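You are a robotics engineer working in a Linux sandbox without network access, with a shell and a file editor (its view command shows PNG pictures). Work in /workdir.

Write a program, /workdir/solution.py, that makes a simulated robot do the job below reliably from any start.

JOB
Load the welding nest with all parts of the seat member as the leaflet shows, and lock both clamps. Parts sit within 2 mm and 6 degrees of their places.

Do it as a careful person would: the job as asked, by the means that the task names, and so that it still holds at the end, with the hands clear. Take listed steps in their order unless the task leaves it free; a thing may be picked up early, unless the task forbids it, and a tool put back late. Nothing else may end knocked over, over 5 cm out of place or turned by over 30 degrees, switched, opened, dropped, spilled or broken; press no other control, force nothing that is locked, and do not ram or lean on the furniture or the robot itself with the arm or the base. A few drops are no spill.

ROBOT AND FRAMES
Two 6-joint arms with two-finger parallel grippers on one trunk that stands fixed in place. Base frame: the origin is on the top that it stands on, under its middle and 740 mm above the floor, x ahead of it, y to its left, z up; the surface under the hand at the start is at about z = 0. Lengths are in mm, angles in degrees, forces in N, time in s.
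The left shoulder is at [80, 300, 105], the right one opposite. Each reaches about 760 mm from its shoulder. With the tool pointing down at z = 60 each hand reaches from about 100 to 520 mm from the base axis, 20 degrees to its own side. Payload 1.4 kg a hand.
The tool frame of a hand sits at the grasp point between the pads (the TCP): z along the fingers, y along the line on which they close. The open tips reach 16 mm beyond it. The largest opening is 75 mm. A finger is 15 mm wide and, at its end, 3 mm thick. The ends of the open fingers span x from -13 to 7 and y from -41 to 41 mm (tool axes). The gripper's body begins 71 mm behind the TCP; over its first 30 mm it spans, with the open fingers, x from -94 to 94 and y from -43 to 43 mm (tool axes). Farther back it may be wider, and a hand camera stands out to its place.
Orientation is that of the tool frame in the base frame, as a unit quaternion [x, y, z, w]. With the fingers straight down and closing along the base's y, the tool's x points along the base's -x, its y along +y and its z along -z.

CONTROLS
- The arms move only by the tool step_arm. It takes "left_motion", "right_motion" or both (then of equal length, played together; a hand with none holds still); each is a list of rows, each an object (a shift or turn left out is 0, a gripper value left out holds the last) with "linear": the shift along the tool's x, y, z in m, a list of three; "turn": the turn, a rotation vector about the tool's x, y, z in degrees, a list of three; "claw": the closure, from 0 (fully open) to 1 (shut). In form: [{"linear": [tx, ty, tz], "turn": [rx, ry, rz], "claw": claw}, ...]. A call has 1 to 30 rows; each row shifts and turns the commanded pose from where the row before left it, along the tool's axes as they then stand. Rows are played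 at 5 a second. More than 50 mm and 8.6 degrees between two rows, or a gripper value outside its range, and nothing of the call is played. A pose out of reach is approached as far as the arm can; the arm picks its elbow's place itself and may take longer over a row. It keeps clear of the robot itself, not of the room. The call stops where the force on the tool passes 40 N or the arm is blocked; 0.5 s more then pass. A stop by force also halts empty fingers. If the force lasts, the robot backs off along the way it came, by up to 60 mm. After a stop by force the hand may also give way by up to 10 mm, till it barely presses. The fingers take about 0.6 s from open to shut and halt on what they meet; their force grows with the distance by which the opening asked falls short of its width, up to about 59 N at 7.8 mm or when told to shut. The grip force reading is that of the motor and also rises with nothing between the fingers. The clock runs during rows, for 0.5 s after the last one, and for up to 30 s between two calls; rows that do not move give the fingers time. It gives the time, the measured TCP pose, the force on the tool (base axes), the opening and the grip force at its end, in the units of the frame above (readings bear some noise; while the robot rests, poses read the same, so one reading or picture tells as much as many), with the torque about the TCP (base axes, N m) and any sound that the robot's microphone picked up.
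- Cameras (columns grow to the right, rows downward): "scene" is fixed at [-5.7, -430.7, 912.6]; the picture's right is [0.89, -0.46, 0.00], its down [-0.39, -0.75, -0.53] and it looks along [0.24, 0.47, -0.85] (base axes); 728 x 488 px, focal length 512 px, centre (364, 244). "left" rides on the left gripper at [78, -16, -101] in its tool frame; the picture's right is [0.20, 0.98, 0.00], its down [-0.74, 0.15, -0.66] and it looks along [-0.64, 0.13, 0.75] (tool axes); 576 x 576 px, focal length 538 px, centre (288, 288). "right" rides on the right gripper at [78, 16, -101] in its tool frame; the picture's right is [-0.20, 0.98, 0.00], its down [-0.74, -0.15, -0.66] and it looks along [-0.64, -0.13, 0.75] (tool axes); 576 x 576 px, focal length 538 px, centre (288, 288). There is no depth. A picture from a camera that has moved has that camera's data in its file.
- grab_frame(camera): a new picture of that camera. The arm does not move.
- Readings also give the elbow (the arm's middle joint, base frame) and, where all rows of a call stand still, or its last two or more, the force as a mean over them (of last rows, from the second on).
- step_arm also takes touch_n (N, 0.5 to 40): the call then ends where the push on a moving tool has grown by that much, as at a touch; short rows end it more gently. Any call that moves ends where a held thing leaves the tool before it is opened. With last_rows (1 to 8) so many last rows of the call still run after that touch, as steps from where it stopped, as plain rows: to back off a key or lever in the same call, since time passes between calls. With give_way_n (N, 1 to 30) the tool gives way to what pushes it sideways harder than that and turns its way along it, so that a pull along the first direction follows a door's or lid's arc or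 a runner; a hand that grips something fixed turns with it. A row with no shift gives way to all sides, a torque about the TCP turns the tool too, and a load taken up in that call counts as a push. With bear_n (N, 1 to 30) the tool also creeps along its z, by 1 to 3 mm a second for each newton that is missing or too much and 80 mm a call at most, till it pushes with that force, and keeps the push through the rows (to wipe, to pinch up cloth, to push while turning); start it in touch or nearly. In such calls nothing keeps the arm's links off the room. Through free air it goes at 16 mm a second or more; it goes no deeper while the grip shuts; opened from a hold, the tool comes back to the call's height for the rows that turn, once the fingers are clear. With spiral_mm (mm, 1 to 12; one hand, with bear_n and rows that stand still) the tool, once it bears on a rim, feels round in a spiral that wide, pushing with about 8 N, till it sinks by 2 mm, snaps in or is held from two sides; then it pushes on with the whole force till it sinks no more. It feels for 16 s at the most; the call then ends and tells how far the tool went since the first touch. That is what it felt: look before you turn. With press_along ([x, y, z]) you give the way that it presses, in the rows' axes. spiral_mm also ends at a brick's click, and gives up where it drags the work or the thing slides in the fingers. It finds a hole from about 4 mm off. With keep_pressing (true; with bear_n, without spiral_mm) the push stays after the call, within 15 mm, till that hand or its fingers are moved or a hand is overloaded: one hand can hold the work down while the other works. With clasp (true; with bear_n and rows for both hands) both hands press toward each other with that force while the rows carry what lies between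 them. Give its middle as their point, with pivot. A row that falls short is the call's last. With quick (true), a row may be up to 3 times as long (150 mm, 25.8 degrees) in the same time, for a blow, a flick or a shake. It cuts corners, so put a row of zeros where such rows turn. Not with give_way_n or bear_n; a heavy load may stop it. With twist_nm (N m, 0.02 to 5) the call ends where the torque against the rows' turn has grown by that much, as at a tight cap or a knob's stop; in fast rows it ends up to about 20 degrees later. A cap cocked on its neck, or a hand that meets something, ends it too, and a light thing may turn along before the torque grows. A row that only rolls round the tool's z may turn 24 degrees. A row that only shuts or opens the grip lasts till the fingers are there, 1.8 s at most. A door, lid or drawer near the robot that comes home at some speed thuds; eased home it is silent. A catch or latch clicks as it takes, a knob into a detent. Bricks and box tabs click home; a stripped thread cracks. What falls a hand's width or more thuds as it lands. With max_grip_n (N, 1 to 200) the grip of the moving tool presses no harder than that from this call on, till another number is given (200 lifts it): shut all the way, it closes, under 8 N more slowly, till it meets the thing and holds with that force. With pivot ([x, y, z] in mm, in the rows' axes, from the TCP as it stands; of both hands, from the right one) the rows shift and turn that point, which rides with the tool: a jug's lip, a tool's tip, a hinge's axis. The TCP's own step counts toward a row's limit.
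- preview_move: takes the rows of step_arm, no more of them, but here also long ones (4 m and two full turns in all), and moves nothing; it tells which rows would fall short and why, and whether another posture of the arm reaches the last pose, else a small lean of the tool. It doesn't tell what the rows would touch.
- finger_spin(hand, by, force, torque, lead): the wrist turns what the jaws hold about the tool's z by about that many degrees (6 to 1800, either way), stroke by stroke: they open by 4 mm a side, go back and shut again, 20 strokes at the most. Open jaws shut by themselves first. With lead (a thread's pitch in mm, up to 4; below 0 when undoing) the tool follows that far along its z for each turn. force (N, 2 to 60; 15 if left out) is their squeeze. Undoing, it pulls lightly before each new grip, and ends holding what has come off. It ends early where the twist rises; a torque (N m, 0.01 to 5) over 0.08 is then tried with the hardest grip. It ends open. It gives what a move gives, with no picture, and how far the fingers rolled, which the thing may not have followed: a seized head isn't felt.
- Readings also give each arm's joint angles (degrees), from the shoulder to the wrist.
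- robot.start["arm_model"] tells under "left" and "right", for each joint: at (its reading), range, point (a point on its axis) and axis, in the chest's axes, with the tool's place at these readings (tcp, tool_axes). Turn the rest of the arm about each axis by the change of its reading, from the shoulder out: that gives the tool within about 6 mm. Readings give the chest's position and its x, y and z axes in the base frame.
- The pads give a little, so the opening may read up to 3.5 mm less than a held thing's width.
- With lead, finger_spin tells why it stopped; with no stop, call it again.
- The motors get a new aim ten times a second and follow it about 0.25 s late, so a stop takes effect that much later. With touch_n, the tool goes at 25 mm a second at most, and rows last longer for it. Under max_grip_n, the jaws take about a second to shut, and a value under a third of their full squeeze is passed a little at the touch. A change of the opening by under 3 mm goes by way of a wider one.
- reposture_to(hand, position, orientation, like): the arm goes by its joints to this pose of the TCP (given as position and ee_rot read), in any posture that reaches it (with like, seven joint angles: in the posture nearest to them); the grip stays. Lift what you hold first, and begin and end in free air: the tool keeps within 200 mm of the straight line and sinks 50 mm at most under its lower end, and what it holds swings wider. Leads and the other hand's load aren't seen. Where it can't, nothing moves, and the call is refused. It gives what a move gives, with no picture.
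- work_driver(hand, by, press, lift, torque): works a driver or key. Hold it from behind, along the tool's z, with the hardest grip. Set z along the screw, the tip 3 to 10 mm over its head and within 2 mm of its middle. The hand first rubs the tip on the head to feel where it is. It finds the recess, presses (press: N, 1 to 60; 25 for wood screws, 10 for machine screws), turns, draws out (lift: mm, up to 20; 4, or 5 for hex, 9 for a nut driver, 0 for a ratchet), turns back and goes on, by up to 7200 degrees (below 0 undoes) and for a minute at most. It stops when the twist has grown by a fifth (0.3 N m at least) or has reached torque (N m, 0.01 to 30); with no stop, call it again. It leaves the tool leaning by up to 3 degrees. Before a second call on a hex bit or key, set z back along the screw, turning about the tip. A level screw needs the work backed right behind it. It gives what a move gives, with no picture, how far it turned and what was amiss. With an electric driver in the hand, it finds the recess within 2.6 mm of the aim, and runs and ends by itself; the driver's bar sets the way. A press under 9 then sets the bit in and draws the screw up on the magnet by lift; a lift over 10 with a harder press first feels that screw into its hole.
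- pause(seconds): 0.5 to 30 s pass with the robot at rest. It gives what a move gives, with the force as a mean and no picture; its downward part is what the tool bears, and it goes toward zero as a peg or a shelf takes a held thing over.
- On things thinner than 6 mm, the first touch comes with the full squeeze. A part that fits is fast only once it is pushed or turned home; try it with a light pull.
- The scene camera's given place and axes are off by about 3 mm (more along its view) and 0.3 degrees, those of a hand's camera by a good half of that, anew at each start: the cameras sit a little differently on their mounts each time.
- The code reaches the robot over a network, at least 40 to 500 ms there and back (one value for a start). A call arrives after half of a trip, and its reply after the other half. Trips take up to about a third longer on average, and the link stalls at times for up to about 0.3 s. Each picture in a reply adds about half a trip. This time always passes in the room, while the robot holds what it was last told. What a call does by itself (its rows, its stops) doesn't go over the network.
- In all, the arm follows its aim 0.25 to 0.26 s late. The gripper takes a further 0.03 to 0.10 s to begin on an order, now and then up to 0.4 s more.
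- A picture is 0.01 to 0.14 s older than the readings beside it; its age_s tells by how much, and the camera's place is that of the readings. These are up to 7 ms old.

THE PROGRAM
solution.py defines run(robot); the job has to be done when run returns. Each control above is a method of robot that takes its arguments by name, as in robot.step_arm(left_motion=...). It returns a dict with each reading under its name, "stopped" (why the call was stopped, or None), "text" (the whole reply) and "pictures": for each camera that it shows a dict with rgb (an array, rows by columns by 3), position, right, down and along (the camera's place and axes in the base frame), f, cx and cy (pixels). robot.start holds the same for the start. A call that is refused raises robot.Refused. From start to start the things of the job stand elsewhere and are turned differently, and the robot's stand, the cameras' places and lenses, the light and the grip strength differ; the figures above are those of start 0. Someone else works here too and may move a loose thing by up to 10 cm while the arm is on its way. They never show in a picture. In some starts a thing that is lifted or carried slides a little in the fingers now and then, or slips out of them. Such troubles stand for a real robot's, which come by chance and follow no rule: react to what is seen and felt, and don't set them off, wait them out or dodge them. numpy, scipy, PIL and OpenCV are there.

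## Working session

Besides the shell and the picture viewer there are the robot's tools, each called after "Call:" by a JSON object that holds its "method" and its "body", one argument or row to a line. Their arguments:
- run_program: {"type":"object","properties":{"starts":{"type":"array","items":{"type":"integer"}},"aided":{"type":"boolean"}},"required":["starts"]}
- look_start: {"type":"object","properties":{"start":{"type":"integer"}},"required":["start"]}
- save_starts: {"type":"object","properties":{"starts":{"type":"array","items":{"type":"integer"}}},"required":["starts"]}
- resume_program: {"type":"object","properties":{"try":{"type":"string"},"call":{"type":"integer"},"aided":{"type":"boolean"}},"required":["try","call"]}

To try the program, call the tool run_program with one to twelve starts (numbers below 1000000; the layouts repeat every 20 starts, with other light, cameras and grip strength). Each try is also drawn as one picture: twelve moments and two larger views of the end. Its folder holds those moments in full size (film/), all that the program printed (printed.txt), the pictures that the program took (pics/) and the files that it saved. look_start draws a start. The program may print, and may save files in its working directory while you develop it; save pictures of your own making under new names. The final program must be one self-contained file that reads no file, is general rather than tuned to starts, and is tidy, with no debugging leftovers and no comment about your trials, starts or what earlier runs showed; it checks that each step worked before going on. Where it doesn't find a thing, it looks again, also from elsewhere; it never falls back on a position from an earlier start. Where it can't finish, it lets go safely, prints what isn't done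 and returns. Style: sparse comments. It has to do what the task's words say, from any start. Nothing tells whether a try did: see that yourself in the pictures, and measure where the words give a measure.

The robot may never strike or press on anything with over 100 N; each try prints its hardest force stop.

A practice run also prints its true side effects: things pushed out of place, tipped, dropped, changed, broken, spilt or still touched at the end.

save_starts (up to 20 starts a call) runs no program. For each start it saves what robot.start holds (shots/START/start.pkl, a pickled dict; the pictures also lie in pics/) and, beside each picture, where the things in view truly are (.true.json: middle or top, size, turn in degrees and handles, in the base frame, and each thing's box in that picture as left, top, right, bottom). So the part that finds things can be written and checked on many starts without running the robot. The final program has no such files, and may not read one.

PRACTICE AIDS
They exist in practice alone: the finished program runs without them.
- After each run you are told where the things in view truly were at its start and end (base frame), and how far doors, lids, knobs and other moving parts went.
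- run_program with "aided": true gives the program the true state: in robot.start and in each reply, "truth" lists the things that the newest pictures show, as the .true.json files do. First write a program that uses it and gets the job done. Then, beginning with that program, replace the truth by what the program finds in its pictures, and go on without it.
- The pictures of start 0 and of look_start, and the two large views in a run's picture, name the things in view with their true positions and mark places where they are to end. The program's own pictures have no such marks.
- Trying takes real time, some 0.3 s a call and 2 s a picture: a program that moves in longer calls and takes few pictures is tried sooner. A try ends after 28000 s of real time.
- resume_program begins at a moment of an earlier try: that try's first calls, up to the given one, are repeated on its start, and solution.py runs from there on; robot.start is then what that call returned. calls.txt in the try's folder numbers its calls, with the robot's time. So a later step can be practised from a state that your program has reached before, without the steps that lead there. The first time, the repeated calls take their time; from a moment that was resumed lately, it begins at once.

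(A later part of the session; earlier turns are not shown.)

```bash
cd /workdir; cat src/e_filter.py src/f_arm.py src/g_room.py
```

```text
# ---------------------------------------------------------------- what is where

class Estimate:
    """One Kalman filter over the errors of arms and cameras and the poses of things."""

    def __init__(self):
        self.mean, self.covariance = np.zeros(0), np.zeros((0, 0))

    def add(self, spread):
        index = len(self.mean) + np.arange(len(spread))
        self.mean = np.r_[self.mean, np.zeros(len(spread))]
        self.covariance = block_diag(self.covariance, np.diag(np.square(spread)))
        return index

    def fade(self, index, spread, keep=0.0):
        self.mean[index] *= keep
        self.covariance[index] *= keep
        self.covariance[:, index] *= keep
        self.covariance[index, index] += (1 - keep ** 2) * np.square(spread)

    def observe(self, view, camera, thing, others, least, **search):
        """Look for a thing where it should be; a fit that scores at least so much updates the filter."""
        seen = inv(camera.pose()) @ thing.pose()
        H = np.zeros((6, len(self.mean)))
        for k in set(camera.states()) ^ set(thing.states()):
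            self.mean[k] += 0.01
            H[:, k] = 100 * gap(seen, inv(camera.pose()) @ thing.pose())
            self.mean[k] -= 0.01
        size, sight = norm(thing.body.high - thing.body.low), inv(seen)[:3, 3]
        blur = 0.15 + norm(sight) / 1500
        noise = blur ** 2 * block_diag(np.eye(3) + np.outer(sight, sight) * (2 / size) ** 2, np.eye(3) * (120 / size) ** 2)
        prior = H @ self.covariance @ H.T + noise
        view.pose = camera.pose()
        fit = locate(view, thing.body, thing.pose(), prior, others, **search)
        if fit.score >= least:
            gain = self.covariance @ H.T @ np.linalg.inv(prior)
            posterior = np.linalg.inv(np.linalg.inv(prior) + fit.information)
            self.mean += gain @ gap(thing.pose(), fit.pose)
            self.covariance -= gain @ (prior - posterior) @ gain.T
            self.covariance = (self.covariance + self.covariance.T) / 2
            view.pose = camera.pose()
        return fit


class Thing:
    """Something whose pose, on the table or on its parent, the filter follows."""

    def __init__(self, estimate, body, pose, spread, parent=None):
        self.estimate, self.body, self.index = estimate, body, estimate.add(spread)
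        self.base, self.parent = pose, parent

    def put(self, pose, spread, parent=None):
        self.base, self.parent = pose, parent
        self.estimate.fade(self.index, spread)

    def loosen(self, spread):
        self.estimate.covariance[self.index, self.index] += np.square(spread)

    def states(self):
        return [*self.index, *(self.parent.states() if self.parent else ())]

    def local(self):
        return nudge(self.base, self.estimate.mean[self.index])

    def pose(self):
        return self.parent.pose() @ self.local() if self.parent else self.local()

    def cloud(self):
        return apply(self.pose(), self.body.cloud)
# ---------------------------------------------------------------- arms

DOWN = np.diag([-1.0, 1, -1])
LINKS = np.array([(20, 0, 0), (0, 0, 264), (245, 0, 60), (74, 0, 0), (0, 0, 0), (166.3, 0, -44)])
FRICTION, FRICTION_PER_NM = np.array([0.3, 0.38, 0.76, 1.25, 1.0, 0.85]), np.array([0, 0.14, 0.08, 0, 0, 0])
BACKLASH = np.array([0.16, 0.04, 0.02, 0.1, 0.1, 0.03])
DRIFT = np.array([0.12, 0.12, 0.15, 0.2, 0.2, 0.2])
WOBBLE = np.array([1.2, 1.2, 1.2, 0.4, 0.4, 0.4])
FLEX = np.array([0, 0.1, 0.1, 0.4, 0.2, 0])
SOFTNESS = np.array([0.4, 0.4, 0.4, 2.3, 2.3, 2.3])
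PARKED = (-10, -11, 79, 0, 0)


class Trouble(Exception):
    """A step did not work."""


def chain(q):
    """The tool's pose and the joints' points and axes, from the arm's first joint."""
    R, p, points, axes = np.eye(3), np.zeros(3), [], []
    for angle, axis, link in zip(q, (2, 1, 1, 1, 2, 0), LINKS):
        points.append(p)
        axes.append(R[:, axis])
        R = R @ (rx, ry, rz)[axis](angle)
        p = p + R @ link
    return frame(R @ ry(90), p), np.array(points), np.array(axes)


def unchain(T):
    """The joint angles for a tool pose, or None."""
    x, y, z = apply(T, (-44, 0, -166.3))
    swing = math.atan2(y, x)
    M = rz(-math.degrees(swing)) @ T[:3, :3] @ ry(-90)
    pitch = math.atan2(-M[2, 0], M[0, 0])
    r, z = math.hypot(x, y) - 20 - 74 * math.cos(pitch), z + 74 * math.sin(pitch)
    upper, fore, span = 264, math.hypot(245, 60), math.hypot(r, z)
    if not 40 < span < upper + fore - 3:
        return None
    shoulder = math.atan2(r, z) - math.acos((upper ** 2 + span ** 2 - fore ** 2) / (2 * upper * span))
    elbow = math.asin((upper ** 2 + fore ** 2 - span ** 2) / (2 * upper * fore)) + math.atan2(60, 245)
    return np.degrees([swing, shoulder, elbow, pitch - shoulder - elbow,
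                       math.asin(np.clip(M[1, 0], -1, 1)), math.atan2(-M[1, 2], M[1, 1])])


def stretch(q):
    """By how much the elbow is too straight for fine moves."""
    return max(0, -44 - q[2])


def torques(q, masses):
    """What masses at the elbow, wrist and tool put on each joint, in N m."""
    T, points, axes = chain(q)
    total = np.zeros(6)
    for mass, place, joints in zip(masses, (points[2], points[4], T[:3, 3]), (2, 4, 6)):
        lever = place - points[:joints]
        total[:joints] += 0.00981 * mass * (lever[:, 0] * axes[:joints, 1] - lever[:, 1] * axes[:joints, 0])
    return total


class Arm:
    """An arm steered by its joints: q is where they read, aim is where they are told to be."""

    def __init__(self, robot, side, estimate):
        self.robot, self.side, self.estimate = robot, side, estimate
        self.sign = 1 if side == 'left' else -1
        self.limits = np.array([(-147, 147), (-87, 117), (-87, 84), (-87.4, 87.4), (-87, 87), (-117, 117)]).T
        self.offsets, self.drift = estimate.add([1.3] * 6), estimate.add(DRIFT)
        self.flex, self.foot = estimate.add([0, 0.08, 0.2, 0.4, 0.35, 0]), estimate.add([6, 3, 4])
        self.tip, self.wobble = estimate.add([1, 1, 2.5, 0.5, 0.5, 0.6]), estimate.add(WOBBLE)
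        estimate.mean[self.flex], estimate.mean[self.tip[3]] = FLEX, -0.7 * self.sign
        self.base = np.rint(robot.start[side + '_position'] - chain(self.angles(robot.start))[0][:3, 3])
        self.read(robot.start)
        self.aim, self.slack = self.q.copy(), np.zeros(6)
        self.held, self.grasp, self.load, self.tried = None, None, 0.0, None
        self.adrift = False

    def angles(self, reply):
        a, s = reply[self.side + '_joint angles'], self.sign
        return np.array([-s * a[0], a[1], a[3] - 90, a[4], s * (a[5] - 90), -s * a[6]])

    def read(self, reply):
        q = self.angles(reply)
        T, points, axes = chain(q)
        J = np.radians(np.cross(axes, T[:3, 3] - points))
        self.q = q + J @ np.linalg.solve(J.T @ J + 4 * np.eye(3), reply[self.side + '_position'] - self.base - T[:3, 3])
        self.posture = list(reply[self.side + '_joint angles'])
        self.width, self.force = reply[self.side + '_width'], np.array(reply[self.side + '_wrist_force'])

    def reckon(self, tool):
        q = unchain(shift(*-self.base) @ tool)
        if q is not None and np.abs(q - self.q).max() < 3:
            self.q = q

    def strain(self, q):
        return torques(q, (1.15, 1.25, 0.35 + self.load))

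    def friction(self, q):
        return FRICTION + FRICTION_PER_NM * np.abs(self.strain(q))

    def sag(self, q):
        return SOFTNESS * torques(q, (0, 0, self.load)) + (0, 0, 0.15, 0, 0, 0)

    def states(self):
        return [*self.offsets, *self.drift, *self.flex, *self.foot, *self.tip, *self.wobble]

    def pose(self, q=None):
        """Where the tool truly is at these readings, as far as the pictures have told."""
        q, x = self.q if q is None else q, self.estimate.mean
        q = q + x[self.offsets] + x[self.drift] + x[self.flex] * (self.strain(q) - (0, 4.5, 3.7, 0, 0, 0)) - self.slack
        return shift(*self.base + x[self.foot]) @ nudge(chain(q)[0], x[self.tip] + x[self.wobble])

    def hand(self):
        hand = make_hand(round(self.width), self.sign)
        return hand.joined(self.held.kind.hull, self.held.local()) if self.held else hand

    def links(self, q=None):
        """The arm as capsules: both ends and a radius."""
        q = self.q if q is None else q
        _, points, axes = chain(q)
        _, shoulder, elbow, wrist, hand, _ = self.base + points
        bend = elbow + rz(q[0]) @ ry(q[1] + q[2]) @ (30, 0, 45)
        return [(shoulder, elbow, 47), (elbow, bend, 52), (bend, wrist, 48), (wrist, hand, 48), (hand, hand + 45 * axes[4], 42)]

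    def column(self):
        return self.base * (1, 1, 0), self.base, 50

    def plate(self, margin=0, height=8):
        x, y = 40 + margin, 104 + margin
        return np.mgrid[-x:x:11j, -y:y:27j, 8:height:4j].reshape(3, -1).T + self.base * (1, 1, 0)

    def leeway(self, q):
        return -1 if q is None else min((q - self.limits[0]).min(), (self.limits[1] - q).min())

    def joints(self, T, leeway=1.0, rounds=2):
        """The readings at which the tool is at T, or None."""
        q = unchain(shift(*-self.base) @ T)
        for _ in range(rounds):
            if q is not None and self.leeway(q) > -12:
                q = unchain(chain(q)[0] @ inv(self.pose(q)) @ T)
        return q if self.leeway(q) >= leeway else None

    def joints_near(self, T, rounds=2):
        """As joints, but the tool leans outward as far as it must."""
        x, y, _ = T[:3, 3] - self.base
        for lean in range(0, 45, 4):
            q = self.joints(frame(rot(lean * unit(np.array([y, -x, 0]))) @ T[:3, :3], T[:3, 3]), 2.0, rounds)
            if q is not None:
                return q
        return None

    def call(self, control, **arguments):
        try:
            reply = control(**arguments)
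        except self.robot.Refused as refusal:
            raise Trouble(str(refusal)) from refusal
        self.read(reply)
        if reply['stopped'] or self.lost():
            self.aim, self.adrift = self.q.copy(), True
            raise Trouble(reply['stopped'] or 'a part slipped out')
        return 'out of reach' not in reply['text']

    def lost(self):
        return self.held and self.width < self.grasp.least

    def play(self, rows, **options):
        """False if the robot cut the rows short, to keep clear of itself."""
        return all(self.call(self.robot.step_arm, **{self.side + '_motion': rows[k:k + 30]}, **options)
                   for k in range(0, len(rows), 30))

    def anchor(self):
        """Rows are relative and their errors add up, so command the aim outright now and then."""
        T, self.adrift = chain(self.aim)[0], False
        try:
            self.call(self.robot.reposture_to, hand=self.side, position=(self.base + T[:3, 3]).tolist(),
                      orientation=Rotation.from_matrix(T[:3, :3]).as_quat().tolist(), like=self.posture)
        except Trouble:
            if self.adrift:
                raise

    def steer(self, aims, rest):
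        aims = [self.aim, *np.clip(aims, *self.limits)]
        start = self.q
        try:
            if self.play([row for a, b in zip(aims, aims[1:]) for row in make_rows(chain(a)[0], chain(b)[0])] + [{}] * rest):
                self.aim = aims[-1]
            else:
                self.aim = self.q - self.sag(self.q)
                self.anchor()
                if np.abs(aims[-1] - self.q).max() > 8:
                    raise Trouble('the arm cannot get there')
        finally:
            self.slack = np.clip(self.slack + self.q - start, -BACKLASH, BACKLASH)
            self.estimate.fade(self.drift, DRIFT, 0.97 * math.exp(-norm(self.q - start) / 60))
            self.estimate.fade(self.wobble, WOBBLE, math.exp(-norm(self.q - start) / 60))

    def follow(self, path, pace=35):
        """Go through these joint angles, leading each joint by what its friction holds back."""
        if any(q is None for q in path):
            raise Trouble('out of reach')
        aims, q = [], self.q
        lead = self.aim - q + self.sag(q)
        for goal in path:
            way = goal - q
            span = gap(chain(q)[0], chain(goal)[0])
            count = math.ceil(max(norm(span[:3]), 5 * norm(span[3:]), 5 * np.abs(way).max(), 1) / pace)
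            for q in np.linspace(q, goal, count + 1)[1:]:
                lead = self.friction(q) * np.clip(lead / self.friction(q) + 5 * way / count, -1, 1)
                aims.append(q + lead - self.sag(q))
        self.steer(aims, 4 if np.abs(way).max() > 1.5 else 1)
        self.slack = np.where(np.abs(way) > 1, np.sign(way) * BACKLASH, self.slack)

    def move(self, T, pace=20):
        """Go straight to T."""
        start = self.pose()
        way = gap(start, T)
        steps = np.linspace(0, 1, 2 + int(norm(way[:3]) / 20))[1:-1]
        path = [self.joints_near(nudge(start, s * way)) for s in steps]
        goal = self.joints(T, 0.5)
        self.follow(path + [self.joints_near(T) if goal is None else goal], pace)

    def errors(self, T, points, q=None):
        return (apply(self.pose(q), points) - apply(T, points)) * (1, 1, 0.6)

    def correction(self, T, points):
        """The turns of as few joints as will do to bring these points of the tool to where they lie at T."""
        def residual(q):
            return np.r_[self.errors(T, points, q).ravel() / len(points) ** 0.5, 0.35 * gap(T, self.pose(q))[3:]]

        now = residual(self.q)
        J = np.array([10 * (residual(self.q + step) - now) for step in 0.1 * np.eye(6)]).T
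        prices = np.array([0.08, 0.15, np.interp(self.q[2], (-55, -20), (0.9, 0.2)), 0.08, 0.05, 0.05])
        options = []
        for used in itertools.product((0, 1), repeat=6):
            way = -np.linalg.solve((J * used).T @ (J * used) + 0.05 * np.eye(6), (J * used).T @ now)
            options.append((norm(now + J @ way) + prices @ used, way))
        return least(options[1:])[1]

    def settle(self, T, tolerance, points=((0, 0, 10),), tries=10):
        """Correct the last millimetres by kicks, since a steady push makes a stuck joint jump too far."""
        boosts, misses = np.zeros((2, 6)), [math.inf] * 6
        tolerance += stretch(self.q) / 5
        for _ in range(tries):
            misses.append(norm(self.errors(T, points), 1).max())
            if misses[-1] < tolerance or np.ptp(misses[-6:]) < 0.3:
                break
            start, way = self.q, self.correction(T, points)
            entry = (way > 0).astype(int), range(6)
            kick = np.sign(way) * (1.3 * self.friction(start) + boosts[entry]) + np.clip(0.7 * way, -0.5, 0.5)
            rest = start + way - self.sag(start)
            self.steer([rest + kick, rest], 1)
            if stretch(self.q):
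                self.anchor()
            shortfall = 0.8 - (self.q - start) / (way + 1e-9)
            boosts[entry] = np.clip(boosts[entry] + 0.45 * (np.abs(way) > 0.07) * np.clip(shortfall, -1, 1), -0.7, 1.3)
        return norm(self.errors(T, points), 1).max()

    def open_to(self, width):
        if abs(width - self.width) > 2:
            self.play([{'claw': float(np.clip(1 - width / 75, 0, 1))}, {}])


def make_rows(A, B):
    way = gap(A, B)
    count = math.ceil(max(norm(way[:3]) / 48, norm(way[3:]) / 8.4, 1e-9))
    return [{'linear': (rot(-way[3:] * k / count) @ way[:3] / count / 1000).tolist(), 'turn': (way[3:] / count).tolist()}
            for k in range(count)]
# ---------------------------------------------------------------- keeping clear

def tightness(clearance):
    return np.interp(clearance, (-15, -3, 0, 3, 8, 15, 30), (600, 220, 110, 50, 16, 4, 0))


class Room:
    """The points that one arm has to keep clear of."""

    POSTURES = ((-10, -11, 79), (-16, 14, 78), (-33, 30, 84), (-38, 0, 84), (14, -32, 80), (8, -12, 82), (-5, -35, 84))

    def __init__(self, arm, clouds):
        self.arm, self.cloud = arm, np.vstack(clouds)
        self.tall = self.cloud[self.cloud[:, 2] > 95]
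        self.cloud = np.vstack([self.cloud, capsule_cloud(*arm.column())])

    def clearance(self, q, hand):
        """How far the hand is from things, and how far above the table."""
        T, links = self.arm.pose(q), self.arm.links(q)
        corners = apply(T, hand.points)
        near = self.cloud[((self.cloud > corners.min(0) - 60) & (self.cloud < corners.max(0) + 60)).all(1)]
        gaps = [hand.distance(apply(inv(T), near)), off_segment(corners, *links[0][:2]) - 47]
        gaps += [off_segment(self.tall, a, b) - radius for a, b, radius in links]
        return np.concatenate(gaps).min(initial=60), corners[:, 2].min()

    def effort(self, exact, rough, hand):
        """How awkward it is to work at the exact poses, coming from the rough one."""
        if any(self.arm.joints(T, -4, 0) is None for T in exact):
            return math.inf
        qs, gaps = [], []
        for T in [*exact, nudge(exact[-1], gap(exact[-1], rough) / 2), rough]:
            qs.append(self.arm.joints(T, 2.5, 1) if len(qs) < len(exact) else self.arm.joints_near(T, 1))
            if qs[-1] is None or np.abs(qs[-1] - qs[0]).max() > 70:
                return math.inf
            room, height = self.clearance(qs[-1], hand)
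            if room < -3 or height < 0.5:
                return math.inf
            gaps.append(room)
        return 30 / min(map(self.arm.leeway, qs[:len(exact)])) + tightness(min(gaps)) + max(map(stretch, qs)) ** 2 / 20

    def way_out(self):
        """The clearest way back along the fingers, veering aside where that helps."""
        T, hand, best = self.arm.pose(), self.arm.hand(), (math.inf, [None])
        for veer, yaw in [(0, 0), *itertools.product((10, 22, 40), range(0, 360, 30))]:
            if best[0] > veer:
                path = [self.arm.joints_near(shift(*rz(yaw) @ (share * veer, 0, 0)) @ back(T, distance))
                        for share, distance in ((0.25, 10), (0.6, 20), (0.9, 32), (1, 46), (1, 62))]
                if all(q is not None for q in path):
                    best = least([best, (veer + sum(tightness(self.clearance(q, hand)[0]) for q in path), path)])
        return best[1]

    def passable(self, a, b, hand, ends, margin):
        length = np.abs(b - a) @ (9, 9, 9, 6, 5, 3)
        s = 0
        while s < length:
            q = a + (b - a) * s / length
            need = min(margin, *(gap_there - 2 + margin * np.abs(q - end).max() / 30 for end, gap_there in ends))
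            spare = min(self.clearance(q, hand)) - need
            if spare < 0:
                return False
            s += 20 + 1.5 * spare
        return True

    def route(self, goal, hand):
        start = self.arm.q
        ends = [(q, min(self.clearance(q, hand))) for q in (start, goal)]
        nodes = [start, goal]
        for q, lift in itertools.product((start, goal), (40, 90, 150)):
            T = self.arm.pose(q)
            nodes += [self.arm.joints_near(X, 1) for X in (shift(0, 0, lift) @ T, T @ shift(0, 0, -lift))]
        swings, rolls = (start[0], (start[0] + goal[0]) / 2, goal[0]), (start[5], goal[5])
        nodes += [np.r_[swing, posture, 0, roll] for swing in swings for posture in self.POSTURES for roll in rolls]
        nodes = np.array([q for q in nodes if q is not None])
        for margin in (28, 16, 6, 0):
            lengths, checked = norm((nodes[:, None] - nodes) * (1.5, 1.5, 1.5, 1, 1, 0.5), 2) + 8, set()
            while (before := dijkstra(lengths, indices=0, return_predecessors=True)[1])[1] >= 0:
                path = [1]
                while path[0]:
                    path.insert(0, before[path[0]])
                for a, b in sorted(set(zip(path, path[1:])) - checked):
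                    if not self.passable(nodes[a], nodes[b], hand, ends, margin):
                        lengths[a, b] = lengths[b, a] = 0
                        break
                    checked.add((a, b))
                else:
                    return list(nodes[path[1:]])
        raise Trouble('no free way')
```

```bash
cd /workdir; cat src/h_cell.py
```

```text
# ---------------------------------------------------------------- the bench

IN_HAND = np.array([1.2, 0.4, 1.8, 0.6, 2.5, 0.8])
PLAY = np.array([1.0, 1.0, 1.5, 0.7, 0.7, 1.5])


class Part(Thing):
    def __init__(self, estimate, kind):
        super().__init__(estimate, kind.body, None, np.zeros(6))
        self.kind, self.seat, self.score, self.sure = kind, None, 0.0, False

    def put(self, pose, spread, parent=None):
        super().put(pose, np.multiply(spread, (1, 1, 1, 1, 1, self.kind is not TUBE)), parent)

    def overlaps(self, kind, pose):
        between = inv(self.pose()) @ pose
        return min(self.kind.hull.distance(apply(between, kind.core)).min(),
                   kind.hull.distance(apply(inv(between), self.kind.core)).min()) < 0


class Clamp(Thing):
    OPEN, SHUT = 98, -3

    def __init__(self, nest, name, y, colour):
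        self.name, self.y, self.angle, self.sure = name, y, self.OPEN, False
        super().__init__(nest.estimate, make_lever(colour), self.at(self.angle), np.zeros(6), nest)

    def at(self, angle):
        return frame(ry(angle), (72, self.y, 93))


class Bench:
    """The arms, the cameras and what is known of the things. Doubt marks where unknown things may lie."""

    LOOKOUTS = ((-7, 21, 85), (15, -4, 85), (38, -38, 85))
    WRISTS = ((0, 0), (-25, 0), (25, 0), (-20, -80), (20, 80))

    def __init__(self, robot):
        self.robot, self.estimate = robot, Estimate()
        self.arms = [Arm(robot, side, self.estimate) for side in ('left', 'right')]
        self.cameras = {arm.side: Thing(self.estimate, None, MOUNTS[arm.side], np.zeros(6), arm) for arm in self.arms}
        self.cameras['scene'] = Thing(self.estimate, None, View(robot.start['pictures']['scene']).pose,
                                      [3, 3, 10, 0.3, 0.3, 0.3])
        self.nest, self.leaflet = (Thing(self.estimate, body, None, np.zeros(6)) for body in (NEST, LEAFLET))
        self.clamps = [Clamp(self.nest, 'red clamp', 54, RED), Clamp(self.nest, 'orange clamp', -54, ORANGE)]
        self.parts, self.phantoms, self.failures, self.aligned = [], [], [], []
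        reach = np.min([norm(GROUND[..., :2] - arm.base[:2], 2) for arm in self.arms], 0)
        self.odds = np.interp(reach, (80, 120, 560, 680), (0, 1, 1, 0)) * np.interp(GROUND[..., 0], (-20, 60), (0, 1))
        self.area, self.doubt = True, self.odds.copy()
        self.dress_nest()

    def dress_nest(self, without=None):
        """Model the nest with its levers and the parts that sit in it."""
        self.nest.body = NEST
        for clamp in self.clamps:
            if clamp is not without:
                self.nest.body = self.nest.body.joined(clamp.body, clamp.at(clamp.angle))
        for part in self.parts:
            if part.seat is not None and part is not without:
                self.nest.body = self.nest.body.joined(part.body, part.seat)

    def things(self, *without):
        apart = [part for part in self.parts if part.seat is None]
        return [thing for thing in [self.nest, self.leaflet, *apart] if thing.base is not None and thing not in without]

    def bodies(self, *without):
        return [(thing.body, thing.pose()) for thing in self.things(*without)]

    def loose(self, *kinds):
        return [part for part in self.parts if part.parent is None and part.kind in (kinds or KINDS)]

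    def room(self, arm, *without, now=False):
        other = self.other(arm)
        q = other.q if now else self.parking(other)
        clouds = [thing.cloud() for thing in self.things(arm.held, other.held, *without)]
        clouds += [capsule_cloud(a, b, radius + 8) for a, b, radius in [*TRUNK, other.column(), *other.links(q)]]
        clouds += [either.plate(8, 58) for either in self.arms]
        return Room(arm, [*clouds, apply(other.pose(q), make_hand(75, other.sign).cloud[::5])])

    def other(self, arm):
        return self.arms[arm is self.arms[0]]

    def holding(self):
        return [arm for arm in self.arms if arm.held]

    def parking(self, arm):
        return np.r_[arm.sign * 100, PARKED]

    def park(self, arm):
        if np.abs(arm.q - self.parking(arm)).max() > 6:
            self.travel(arm, self.parking(arm))

    def travel(self, arm, goal, opening=75):
        if goal is None:
            raise Trouble('out of reach')
        if arm.width > opening + 3:
            arm.open_to(opening)
        arm.follow(self.room(arm, now=True).route(goal, arm.hand()), 28 if arm.held else 40)
        arm.anchor()

    def look(self, name):
        camera = self.cameras[name]
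        view = View(self.robot.grab_frame(camera=name)['pictures'][name])
        if camera.parent:
            camera.parent.reckon(view.pose @ inv(MOUNTS[name]))
        view.camera, view.pose = camera, camera.pose()
        for capsule in TRUNK:
            view.cover(capsule_cloud(*capsule))
        for arm in self.arms:
            own = arm.side == name
            hand = make_fingers(round(arm.width)) if own else make_hand(round(arm.width), arm.sign)
            for solid in hand.solids:
                view.cover(apply(arm.pose(), solid.points), 5)
            if own:
                view.blind[500:] = True
            for a, b, radius in [] if own else arm.links():
                view.cover(capsule_cloud(a, b, radius + 8))
            view.cover(capsule_cloud(*arm.column()))
            view.cover(arm.plate())
        return view

    def observe(self, view, thing, least=0.5, **search):
        return self.estimate.observe(view, view.camera, thing, self.bodies(thing), least, **search)

    def find_fingers(self, arm):
        """Measure how the hand's camera sits on its mount."""
        view = View(self.robot.grab_frame(camera=arm.side)['pictures'][arm.side], MOUNTS[arm.side])
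        view.blind[400:] = True
        fit = locate(view, make_fingers(round(arm.width)), np.eye(4), [1.5, 1.5, 1.5, 0.1, 0.1, 0.1])
        self.cameras[arm.side].base = inv(fit.pose) @ MOUNTS[arm.side]

    def in_sight(self, view, thing):
        outline = Outline(view, thing.body, thing.pose(), self.bodies(thing))
        return len(outline), len(outline) / outline.possible

    def see_nest(self, view):
        return self.in_sight(view, self.nest)[0] > 60 and self.observe(view, self.nest, 0.42).score >= 0.42

    def admit(self, view, thing, fit):
        if fit.score > 0.55:
            thing.put(frame(rz(yaw_of(fit.pose)), fit.pose[:3, 3] * (1, 1, 0)), on_table(12, 3))
            self.observe(view, thing, 0.42, start=fit.pose)

    def forget(self, part):
        self.parts.remove(part)
        self.doubt += self.area * 3 * np.exp(-(norm(GROUND - part.pose()[:3, 3] * (1, 1, 0), 2) / 120) ** 2)

    def review(self, view):
        """Check the things on the table against a view, and take in new ones."""
        close = view.camera.parent is not None
        if self.nest.base is None:
            self.admit(view, self.nest, Chart(view, []).nest(self.nest.body))
            if self.nest.base is None:
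                return
            away = norm(GROUND - self.nest.pose()[:3, 3], 2)
            self.area = away < 620
            self.odds = self.odds * np.interp(away, (250, 620), (1.5, 0.2)) * self.area
            self.doubt = self.odds.copy()
        else:
            self.see_nest(view)
        if self.leaflet.base is None and not close:
            self.admit(view, self.leaflet, Chart(view, self.bodies()).leaflet())
        for part in sorted(self.loose(), key=lambda part: -part.kind.mass):
            count, share = self.in_sight(view, part)
            steep = norm(part.pose()[:3, 3] - view.pose[:3, 3]) < 2.3 * view.pose[2, 3]
            if (share > 0.35 or count > 120) and steep and (close or part.pose()[2, 3] < 25):
                score = self.observe(view, part).score
                if score > 0.5:
                    part.score = score
                elif share > 0.7 or count > 120:
                    self.forget(part)
                    self.phantoms += [part] * close
        chart = Chart(view, self.bodies(*self.loose()), self.area)
        for kind, fit in chart.parts():
            rivals = [part for part in self.loose() if part.overlaps(kind, fit.pose)]
            known = any(p.kind is kind and kind.apart(p.pose(), fit.pose) < 12 for p in rivals + self.phantoms * (not close))
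            if not known and all(fit.score > part.score + 0.03 for part in rivals):
                self.parts = [part for part in self.parts if part not in rivals] + [Part(self.estimate, kind)]
                self.parts[-1].score = fit.score
                self.admit(view, self.parts[-1], fit)
        self.doubt *= chart.materials != TABLE
        unexplained = cv2.blur(np.isin(chart.materials, (STEEL, YELLOW)).astype(np.float32), (41, 41))
        self.doubt += 4 * np.minimum(unexplained, 0.25) * self.doubt * (self.doubt < 2)

    def best_lookout(self, arms, points, weights, visited=()):
        """The arm and posture from which a hand's camera sees the most of these points, and which it sees."""
        options, fixed = [], self.bodies(*self.loose())
        view = View(self.robot.start['pictures']['left'])
        for arm, swing, posture, wrist in itertools.product(arms, range(-135, 136, 15), self.LOOKOUTS, self.WRISTS):
            q = np.r_[swing, posture, wrist]
            view.pose = arm.pose(q) @ MOUNTS[arm.side]
            pixels = view.project(points)
            seen = (np.abs(pixels - (288, 130)) < (255, 100)).all(1)
            seen |= (np.abs(pixels - 288) < (0 if arm.held else 110, 200)).all(1)
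            seen[seen] = view.cast(pixels[seen], fixed)[0] > (points[seen] - view.pose[:3, 3]) @ view.pose[:3, 2] - 10
            clear = seen * np.interp(norm(points - view.pose[:3, 3], 1) / view.pose[2, 3], (1.9, 2.2, 4), (1, 0.1, 0))
            options.append((clear @ weights, arm, q, clear))
        for gain, arm, q, clear in sorted(options, key=lambda option: -option[0]):
            hand = arm.hand() if arm.held else make_hand(75, arm.sign)
            if all(norm(q - old) > 20 for old in visited) and min(self.room(arm).clearance(q, hand)) > 30:
                return arm, q, clear
        raise Trouble('no place to look from')

    def look_from(self, arm, q):
        self.park(self.other(arm))
        self.travel(arm, q)
        if not arm.held:
            arm.open_to(75)
        return self.look(arm.side)

    def views_of(self, arms, points, count=3):
        """Views of these points, each from a new place."""
        weights, visited = np.ones(len(points)), []
        for _ in range(count):
            arm, q, clear = self.best_lookout(arms, points, weights, visited)
            weights *= 1 - 0.7 * clear
            visited.append(q)
            yield self.look_from(arm, q)

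    def align(self, arm):
        """Before an arm's first work, learn its errors from views of the nest."""
        if arm not in self.aligned and any(map(self.see_nest, self.views_of([arm], self.nest.cloud()[::10]))):
            self.aligned.append(arm)

    def see_lever(self, view, clamp):
        """Measure how far a clamp is open."""
        self.dress_nest(clamp)
        self.see_nest(view)
        for angle in sorted([clamp.angle, *range(5, 100, 15)], key=lambda angle: abs(angle - clamp.angle)):
            clamp.put(clamp.at(angle), [0.3, 0.3, 0.3, 0.1, 6, 0.1], self.nest)
            if self.in_sight(view, clamp)[0] > 25 and self.observe(view, clamp, 0.55).score >= 0.55:
                angle = rotvec(clamp.local()[:3, :3])[1]
                clamp.angle, clamp.sure = Clamp.OPEN if angle > 92 else max(angle, Clamp.SHUT), True
                break
        self.dress_nest()

    def check_levers(self):
        """Look at the levers that a hand may have moved."""
        doubtful = [clamp for clamp in self.clamps if not clamp.sure]
        if doubtful:
            points = [apply(self.nest.pose() @ c.at(angle), c.body.cloud[::20]) for c in doubtful for angle in (c.angle, 45)]
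            for view in self.views_of(self.holding() or self.aligned or self.arms, np.vstack(points)):
                for clamp in doubtful:
                    self.see_lever(view, clamp)
                if all(clamp.sure for clamp in doubtful):
                    break

    def doubt_levers(self, arm, within):
        for clamp in self.clamps:
            lever = apply(inv(arm.pose()) @ self.nest.pose() @ clamp.at(clamp.angle), clamp.body.cloud)
            clamp.sure &= arm.hand().distance(lever).min() > within

    def search(self, done, looks):
        """Look over the table, and then from wherever the most doubt can be cleared, until done."""
        self.review(self.look('scene'))
        for count in range(looks):
            if done():
                break
            doubt = cv2.blur(self.doubt, (10, 10))[5::10, 5::10]
            arm, q, clear = self.best_lookout(self.arms, GROUND[5::10, 5::10][doubt > 0.05], doubt[doubt > 0.05])
            if clear @ doubt[doubt > 0.05] < 25 / looks:
                break
            if self.nest.base is not None:
                self.align(arm)
            left = np.ones_like(doubt)
            left[doubt > 0.05] -= 0.85 * clear
            self.doubt *= np.kron(left, np.ones((10, 10)))
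            self.review(self.look_from(arm, q))
            if not done() and count % 3 == 0:
                self.review(self.look('scene'))
```

```bash
cd /workdir; cat src/i_job.py
```

```text
# ---------------------------------------------------------------- handling parts

class Grasp:
    """A tool pose in a part's frame. Only a square grasp will do for loading the nest."""

    def __init__(self, kind, turn, roll, pitch, along, shallow):
        skew = turn % kind.period % 180
        self.width = kind.width if not skew else 2 if kind is BRACKET else 22
        self.opening, self.least = min(75, self.width + 22), max(0.3, min(self.width, kind.width) * 0.7)
        self.square = not (skew or roll or along or shallow)
        self.cost = (pitch / 13) ** 2 + abs(roll) * (1 if kind is NUT else 0.5) + 6 * bool(skew) + abs(along) / 5 + shallow / 2
        T = shift(along, 0, shallow) @ frame(rz(turn) @ rx(roll) @ ry(-pitch) @ DOWN, kind.hold)
        tips = [(x, s * self.width / 2, z) for x, z in ((7, 16), (-7, 16), (-13, 9), (-31, -14)) for s in (-1, 1)]
        floor = max(2, kind.tips + shallow - self.width * math.sin(math.radians(abs(roll))))
        self.pose = T @ shift(0, 0, (floor - apply(T, tips)[:, 2].min()) / T[2, 2])
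        self.headroom = (floor - kind.body.high[2] - 8) / T[2, 2]


@functools.lru_cache(None)
def grasps(kind):
    turns = {BRACKET: (0, 90, 180, 270), NUT: (0, 15, 30, 45)}.get(kind, (0,))
    rolls = (0, 7, -7, 14, -14, 22, -22)[:{NUT: 3, TUBE: 5}.get(kind)]
    pitches = (0, 8, -8, 16, -16, 24, -24, 32, -32, 38, -38, 44, -44)
    places = {STIFFENER: (0, 25, -25), CHANNEL: (0, 30, -30, 60, -60), PRESSING: (0, 25, -25, 50, -50)}.get(kind, (0,))
    ways = itertools.product(turns, rolls, pitches, places, (0, 9) if kind is TUBE else (0,))
    return sorted((Grasp(kind, *way) for way in ways), key=lambda grasp: grasp.cost)


class Job(Bench):
    def table_effort(self, room, T, grasp):
        """The effort of working on the table with the tool at T, and how far to open the fingers for it."""
        options, shunned = [], sum(40 for failed in self.failures if norm(gap(failed, T)) < 22)
        for opening in (grasp.opening, grasp.width + 12):
            effort = room.effort([T, back(T, grasp.headroom)], back(T, 65), make_hand(opening, room.arm.sign, grasp.width))
            options.append((effort + shunned + 3 * len(options), opening))
            if effort < 8:
                break
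        return least(options)

    def take(self, room, kind, pose, grasp):
        """The least effort of a grasp over the turns that leave the part looking the same, and that turn."""
        return least((self.table_effort(room, pose @ turn @ grasp.pose, grasp)[0], turn) for turn in kind.turns)

    def give(self, room, kind, seat, tool):
        def effort(T):
            hand = make_hand(kind.width + 6, room.arm.sign)
            return room.effort([T, up(T, kind.rise + 5)], up(T, PIN_TOP + 22 - seat[2, 3]), hand)

        return least((effort(self.nest.pose() @ seat @ turn @ tool), seat @ turn) for turn in kind.turns)

    def gives(self, kind, seat):
        """The least effort of loading a part, and by how much it is harder with each arm and square grasp."""
        efforts = {}
        for room in (self.room(arm) for arm in self.arms):
            for grasp in grasps(kind):
                if grasp.square:
                    efforts[room.arm, grasp] = self.give(room, kind, seat, grasp.pose)[0] / 2 + grasp.cost
        easiest = min(efforts.values())
        if math.isinf(easiest):
            raise Trouble(f'the place of the {kind.name} is out of reach')
        return easiest, {way: effort - easiest for way, effort in efforts.items()}

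    def plan(self, part, pose, gives, detour=30, limit=math.inf):
        """The effort, arm, grasp and turn with which to pick up a part, for the nest or else for a stop."""
        best, rooms = (limit, None, None, None), {arm: self.room(arm, part) for arm in self.arms}
        ways = [(min(gives.get((arm, grasp), math.inf), detour + grasp.cost), arm, grasp)
                for arm in self.arms for grasp in grasps(part.kind)]
        for cost, arm, grasp in sorted(ways, key=lambda way: way[0]):
            if cost + 1 >= best[0]:
                break
            effort, turn = self.take(rooms[arm], part.kind, pose, grasp)
            best = least([best, (cost + effort, arm, grasp, turn)])
        return best

    def choose_stop(self, arm, gives):
        """Where to put the held part down so that it can be loaded from there."""
        part, room, best = arm.held, self.room(arm), (math.inf, None)
        grasp = copy.copy(arm.grasp)
        grasp.pose = inv(part.local())
        for count, (risk, pose) in enumerate(self.free_places(part, arm, min(gives, key=gives.get, default=[arm])[0])):
            effort, turn = self.take(room, part.kind, pose, grasp)
            if effort + risk < best[0]:
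                onward = self.plan(part, pose, gives, math.inf, 200 * bool(gives))[0]
                best = least([best, (effort + risk + onward, pose @ turn)])
            if best[0] < 8 + count or count > 80:
                break
        if best[1] is None:
            raise Trouble(f'no room to put the {part.kind.name} down')
        return best[1]

    def free_places(self, part, first, second):
        """Poses on the table with the risk that it is not bare there, the handiest for both arms first."""
        cloud = self.room(first, part).cloud
        cloud = cloud[cloud[:, 2] < 200]
        grid = np.array(list(itertools.product(range(100, 520, 20), range(-660, 661, 20))), float)
        gaps = cKDTree(cloud[:, :2]).query(grid)[0]
        tall = cKDTree(cloud[cloud[:, 2] > 50, :2]).query(grid)[0]
        risks = cv2.blur(np.where(self.area, 200.0 * (self.doubt > 0), 2000), (30, 30))

        def risk(points):
            return ndimage.map_coordinates(risks, ((points[:, :2] - CORNER) / CELL).T, order=0, cval=2000)

        cost = sum(((norm(grid - arm.base[:2], 1) - 300) / 60) ** 2 for arm in (first, second))
        cost += 250 / (gaps + 1) + 400 / (tall + 1) + norm(grid - part.pose()[:2, 3], 1) / 300 + risk(grid) / 10
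        tried = []
        for x, y in grid[np.argsort(cost)][:500]:
            for yaw in range(0, part.kind.period, 30):
                pose = frame(rz(yaw), (x, y, 0))
                flat = apply(inv(pose), cloud * (1, 1, 0) + (0, 0, 5))
                fresh = all(norm(np.subtract((x, y, 2 * yaw), old)) > 55 for old in tried)
                if fresh and part.kind.hull.distance(flat).min() > 18:
                    tried.append((x, y, 2 * yaw))
                    yield risk(apply(pose, part.kind.core)).mean(), pose

    def sight(self, arm, part):
        view = self.look(arm.side)
        self.see_nest(view)
        count, share = self.in_sight(view, part)
        if count > 25:
            score = self.observe(view, part).score
            part.score = score if share > 0.6 or count > 120 else max(score, part.score)
        if part.score < 0.52:
            self.forget(part)
            raise Trouble(f'the {part.kind.name} is not where it was')

    def fetch(self, kind, gives):
        """Pick up the handiest loose part of a kind."""
        self.search(lambda: all(sum(part.kind is k for part in self.parts) >= len(k.seats) for k in KINDS), 8)
        if not self.loose(kind):
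            self.doubt, self.phantoms = self.doubt + 0.1 * self.odds, []
            self.search(lambda: self.loose(kind), 25)
        if not self.loose(kind):
            raise Trouble(f'no {kind.name} is to be found')
        best = (math.inf, None)
        raised = [part for part in self.loose(kind) if part.pose()[2, 3] > 25]
        for part in raised or sorted(self.loose(kind), key=lambda part: -part.score)[:len(kind.seats)]:
            best = least([best, (*self.plan(part, part.pose(), gives, limit=best[0]), part)])
        if best[1] is None:
            self.forget(part)
            raise Trouble(f'the {kind.name} cannot be grasped')
        effort, arm, grasp, turn, part = best
        self.align(arm)
        self.park(self.other(arm))
        expected = part.pose()
        opening = self.table_effort(self.room(arm, part), expected @ turn @ grasp.pose, grasp)[1]
        self.travel(arm, arm.joints_near(back(expected @ turn @ grasp.pose, 65)), opening)
        arm.open_to(opening)
        part.loosen(on_table(6, 4 * (kind is not TUBE)))
        part.score = 0.0
        self.review(self.look(arm.side))
        now, opening = self.table_effort(self.room(arm, part), part.pose() @ turn @ grasp.pose, grasp)
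        if part not in self.parts or norm(gap(expected, part.pose())) > 30 or now > effort + 15:
            raise Trouble(f'the {kind.name} is not where it was')
        self.failures.append(part.pose() @ turn @ grasp.pose)
        self.pick(arm, part, turn, grasp, opening)
        self.failures.pop()

    def pick(self, arm, part, turn, grasp, opening):
        kind = part.kind
        arm.open_to(opening)
        for distance, tolerance in ((grasp.headroom, 2.5), (3, 1.5), (0, 0.8 if kind is NUT else 1.2)):
            T = back(part.pose() @ turn @ grasp.pose, distance)
            if distance:
                arm.move(T, 15)
            if arm.settle(T, tolerance) > (6 if distance else 3 if kind is NUT else 4.5) + stretch(arm.q) / 6:
                raise Trouble(f'the way to the {kind.name} is blocked')
            if distance:
                self.sight(arm, part)
        self.doubt_levers(arm, 15)
        local, on_pins = inv(arm.pose()) @ part.pose() @ turn, part.pose()[2, 3] > 25
        local = shift(0, -apply(local @ grasp.pose, (0, 0, 0))[1], 0) @ local
        arm.open_to(0)
        if not max(0.3, grasp.width - 6) < arm.width < grasp.width + (3 if grasp.square else 12):
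            arm.open_to(opening)
            raise Trouble(f'the fingers missed the {kind.name}')
        part.put(local, [1.5, 0.7, 1.5, 1, 2.5, 2] if grasp.square else [3, 3, 3, 8, 8, 10], arm)
        arm.held, arm.load, arm.grasp, arm.tried = part, kind.mass, grasp, None
        if on_pins:
            arm.move(up(arm.pose(), PIN_TOP + 15 - part.pose()[2, 3]), 8)
        else:
            arm.follow(self.room(arm).way_out(), 17)
        self.observe(self.look(arm.side), part)

    def check_hold(self, arm):
        """Measure how the part lies in the fingers, in which it may have slid; False if it is not seen."""
        part, view = arm.held, self.look(arm.side)
        local, others = part.local(), self.bodies(part)
        self.see_nest(view)
        fit = locate(view, part.body, part.pose(), IN_HAND, others)
        for scale in (1, 2):
            slides = scale * np.diag([6 + part.kind.reach / 6, 0, 6, 0, 12, 0])
            ways = np.array([100 * gap(local, nudge(np.eye(4), slide / 100) @ local) for slide in slides])
            wide = ways.T @ ways + np.diag(IN_HAND ** 2) * scale ** 4
            far = locate(view, part.body, part.pose(), wide, others, tries=5000 * scale ** 2, keep=5)
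            slide = gap(part.pose(), far.pose)
            merit = far.score * min(1, far.count / (fit.count + 1)) ** 0.5 - 0.015 * slide @ np.linalg.solve(wide, slide)
            if far.score > 0.52 and merit > fit.score + 0.03:
                fit, local = far, inv(arm.pose()) @ far.pose
            if fit.score > 0.47:
                part.put(local, IN_HAND, arm)
                self.observe(view, part, 0.4, start=fit.pose)
                return True
        return False

    def let_go(self, arm, width, seat=None):
        part, pose = arm.held, arm.held.pose()
        arm.held, arm.load = None, 0.0
        part.seat, part.sure = seat, False
        if seat is None:
            part.put(frame(rz(yaw_of(pose)), pose[:3, 3] * (1, 1, 0)), on_table(3, 3))
        else:
            part.put(seat, PLAY, self.nest)
        self.dress_nest()
        arm.open_to(width)

    def set_down(self, arm, pose):
        part = arm.held
        self.travel(arm, arm.joints_near(back(pose @ inv(part.local()), 60)))
        seen = self.check_hold(arm)
        T = pose @ inv(part.local())
        arm.move(up(T, 8), 15)
        arm.settle(up(T, 6), 2.5, apply(part.local(), part.kind.hull.points))
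        arm.move(up(T, -1), 5)
        self.let_go(arm, arm.width + 22)
        if not seen:
            self.forget(part)
        arm.move(back(T, 65))

    def insert(self, arm, seat):
        part = arm.held
        kind = part.kind

        def goal(height):
            shy = np.interp(height - kind.rise, (8, 16), (0, -3))
            return self.nest.pose() @ shift(shy, 0, height) @ seat @ inv(part.local())

        def holes():
            return apply(part.local(), kind.holes)

        def heights():
            return (apply(inv(self.nest.pose() @ seat) @ part.pose(), kind.holes) - kind.holes)[:, 2]

        def bottom():
            """The stiffener is let go before the fingers can wedge between the channel's walls."""
            tips = apply(inv(part.local()), make_hand(kind.width, arm.sign).points)[:, 2].min()
            return max(0, 20 - tips) if kind is STIFFENER else 0

        def check():
            seen = self.check_hold(arm)
            if not seen or bottom() > 12 or any(arm.joints(goal(level), 0.5) is None for level in (0, kind.rise)):
                raise Trouble(f'the {kind.name} lies awkwardly in the fingers')

        self.travel(arm, arm.joints_near(goal(PIN_TOP + 22 - seat[2, 3])))
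        check()
        for _ in range(4):
            arm.follow([arm.joints_near(goal(kind.rise + above)) for above in (18, 9)], 12)
            arm.settle(goal(kind.rise + 7), 2.0, holes())
            check()
            arm.settle(goal(kind.rise + 4), 0.9, holes(), 10)
            level = kind.rise + 4
            while bottom() + 1 < heights().mean() < level + 8 and level > bottom() - 5:
                level -= 4 if level > kind.rise - 12 else np.clip(level - bottom(), 3, 10)
                arm.move(goal(level), 8)
            self.check_hold(arm)
            if np.abs(heights()).max() < bottom() + 4.5:
                return
            arm.move(up(arm.pose(), kind.rise + 6 - heights().min()), 12)
        raise Trouble(f'the {kind.name} does not go onto the pins')

    def leave_nest(self, arm, height):
        """Rise with the hand leaning away from the clamps' pads."""
        tips = frame(self.nest.pose()[:3, :3], apply(arm.pose(), (0, 0, 8)))
        path = [tips @ frame(ry(-4), (x, 0, z)) @ inv(tips) @ arm.pose() for x, z in ((-1, 14), (-3, 28), (-10, height))]
        arm.follow([arm.joints_near(T) for T in path], 12)

    def check_seat(self, part, *views):
        """See that a loaded part sits in its place. If not, it counts as loose again."""
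        seat, askew = part.seat, Fit(None, 0.6)
        for view in itertools.chain(views, self.views_of(self.aligned or self.arms, part.cloud())):
            self.dress_nest(part)
            self.see_nest(view)
            part.put(seat, PLAY, self.nest)
            if self.in_sight(view, part)[0] > 20:
                seen = self.observe(view, part).score > 0.5
                part.sure = seen and part.kind.apart(seat, part.local()) < 3.5 + part.kind.reach / 50
                if not part.sure:
                    fit = locate(view, part.body, up(part.pose(), 10), (4, 4, 12, 6, 6, 6), self.bodies(part), tries=8000)
                    askew = max(askew, fit, key=lambda fit: fit.score)
            self.dress_nest()
            if part.sure:
                return
        part.seat = None
        self.dress_nest()
        if askew.pose is None:
            self.forget(part)
        else:
            part.put(askew.pose, PLAY)
        raise Trouble(f'the {part.kind.name} does not sit in its place')

    def deliver(self, arm, seat, easiest, gives):
        """Load the held part if it is well held for that, else put it down for another grasp."""
        part, kind = arm.held, arm.held.kind
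        square = max(abs((part.local() @ turn)[1, 1]) for turn in kind.turns) > 0.985
        effort, target = self.give(self.room(arm), kind, seat, inv(part.local()))
        if not square or arm.tried is seat or self.ajar() or effort / 2 > easiest + 50:
            self.set_down(arm, self.choose_stop(arm, gives))
            return
        arm.tried = seat
        self.insert(arm, target)
        self.let_go(arm, kind.width + 8, seat)
        self.leave_nest(arm, PIN_TOP + 15 - seat[2, 3])
        self.check_seat(part, self.look(arm.side))

    def ajar(self):
        return [clamp for clamp in self.clamps if clamp.angle < Clamp.OPEN]

    def recover(self):
        """Get the hands clear after a step went wrong. A part lost over its place may have fallen into it."""
        for arm in self.arms:
            self.doubt_levers(arm, 70)
            with contextlib.suppress(Trouble):
                if arm.held:
                    arm.play([{}] * 5)
            with contextlib.suppress(Trouble):
                if arm.lost():
                    part = arm.held
                    self.let_go(arm, arm.width + 14, arm.tried)
                    if arm.tried is None:
                        self.forget(part)
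                if arm.adrift and (arm.held or arm.tried is not None):
                    arm.move(up(arm.pose(), 30), 10)
                elif arm.adrift or arm.pose()[2, 3] < 65:
                    arm.move(back(arm.pose(), 45), 15)

    def persist(self, step, done, tries):
        trouble = Trouble('too many tries')
        for _ in range(tries):
            try:
                step()
            except Trouble as error:
                trouble = error
                self.recover()
            if done():
                return
        raise trouble

    def load(self, kind, seat):
        easiest, gives = self.gives(kind, seat)

        def seated():
            return [part for part in self.parts if part.seat is seat]

        def step():
            self.check_levers()
            if self.holding():
                self.deliver(self.holding()[0], seat, easiest, gives)
            elif seated():
                self.check_seat(seated()[0])
            elif self.ajar():
                self.turn_lever(self.ajar()[0], Clamp.OPEN)
            else:
                self.fetch(kind, gives)

        self.persist(step, lambda: any(part.sure for part in seated()), 24)

    def swing(self, clamp, point, width, goal, grip):
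        """Take a lever at this point of it and turn it to the angle goal."""
        def tool(angle, pitch):
            return self.nest.pose() @ frame(ry(-pitch) @ DOWN, apply(clamp.at(angle), point))

        def effort(room, angle, pitch):
            T = tool(angle, pitch)
            return room.effort([T], back(T, 50), make_hand(width + 20, room.arm.sign))

        self.dress_nest(clamp)
        rooms = [self.room(arm) for arm in self.arms]
        self.dress_nest()
        pitches, sweep = range(-16, 49, 8), clamp.angle - goal
        efforts = {room: [[effort(room, angle, p) for p in pitches] for angle in (clamp.angle, goal)] for room in rooms}
        cost, arm, first, last = least((a + b + abs(q - p - np.clip(sweep, -24, 24)) / 4 + (p / 20) ** 2, room.arm, p, q)
                                       for room, (starts, ends) in efforts.items()
                                       for a, p in zip(starts, pitches) for b, q in zip(ends, pitches))
        if math.isinf(cost):
            raise Trouble(f'the {clamp.name} is out of reach')
        self.park(self.other(arm))
        self.travel(arm, arm.joints_near(back(tool(clamp.angle, first), 50)), width + 20)
        arm.open_to(width + 20)
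        self.see_lever(self.look(arm.side), clamp)
        if abs(clamp.angle - goal - sweep) > 12:
            raise Trouble(f'the {clamp.name} has moved')
        clamp.sure = False
        for distance, tolerance in ((30, 3), (0, 2)):
            arm.move(back(tool(clamp.angle, first), distance), 15)
            arm.settle(back(tool(clamp.angle, first), distance), tolerance)
        try:
            arm.play([{'claw': 1}, {}], max_grip_n=grip)
            if abs(arm.width - width) > 5:
                raise Trouble(f'the fingers missed the {clamp.name}')
            arc = np.linspace((clamp.angle, first), (goal, last), 2 + int(abs(sweep) / 3))[1:]
            arm.follow([arm.joints_near(tool(angle, pitch)) for angle, pitch in arc], 8)
            clamp.angle = np.clip(goal, Clamp.SHUT, Clamp.OPEN)
            self.dress_nest()
        finally:
            arm.play([{'claw': 1 - (width + 20) / 75}, {}], max_grip_n=200)
            arm.move(back(arm.pose(), 50))
        self.see_lever(self.look(arm.side), clamp)

    def turn_lever(self, clamp, goal):
        """The handle can be reached only near the shut end, so the rest of the way goes by the clamp's arm."""
        if goal == Clamp.SHUT and clamp.angle < 45:
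            self.swing(clamp, (0, 0, 78), 18, -12, 200)
        elif clamp.angle < 22:
            self.swing(clamp, (0, 0, 78), 18, 40, 200)
        else:
            self.swing(clamp, (-78, 0, 0), 11, 28 if goal == Clamp.SHUT else 104, 8)

    def lock(self):
        def unlocked():
            return [clamp for clamp in self.clamps if clamp.angle > 5]

        def step():
            self.check_levers()
            if unlocked():
                self.turn_lever(unlocked()[0], Clamp.SHUT)
                for clamp in self.clamps:
                    clamp.sure &= bool(unlocked())

        self.persist(step, lambda: not unlocked() and all(clamp.sure for clamp in self.clamps), 16)

    def survey(self):
        for arm in self.arms:
            self.find_fingers(arm)
        self.review(self.look('scene'))
        for arm in self.arms:
            self.park(arm)
        self.search(lambda: self.nest.base is not None, 12)
        if self.nest.base is None:
            raise Trouble('the nest is not to be found')

    def work(self):
        self.survey()
        for kind in KINDS:
            for seat in kind.seats:
                self.load(kind, seat)
        self.lock()

    def withdraw(self):
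        """Put down what is held and get the hands clear."""
        for _, arm in itertools.product(range(3), self.arms):
            try:
                if arm.held:
                    self.set_down(arm, self.choose_stop(arm, {}))
                arm.open_to(max(arm.width, 30))
                self.park(arm)
            except Trouble:
                self.recover()

    def undone(self):
        loaded = [part.kind for part in self.parts if part.sure]
        missing = [f'{len(kind.seats) - loaded.count(kind)} x {kind.name} not loaded'
                   for kind in KINDS if loaded.count(kind) < len(kind.seats)]
        return missing + [f'{clamp.name} not seen locked' for clamp in self.clamps if clamp.angle > 5 or not clamp.sure]


def run(robot):
    job = Job(robot)
    try:
        job.work()
        print('All parts are loaded and both clamps are locked.')
    except Trouble as trouble:
        print(f'Not finished, as {trouble}: {", ".join(job.undone())}.')
    job.withdraw()
```

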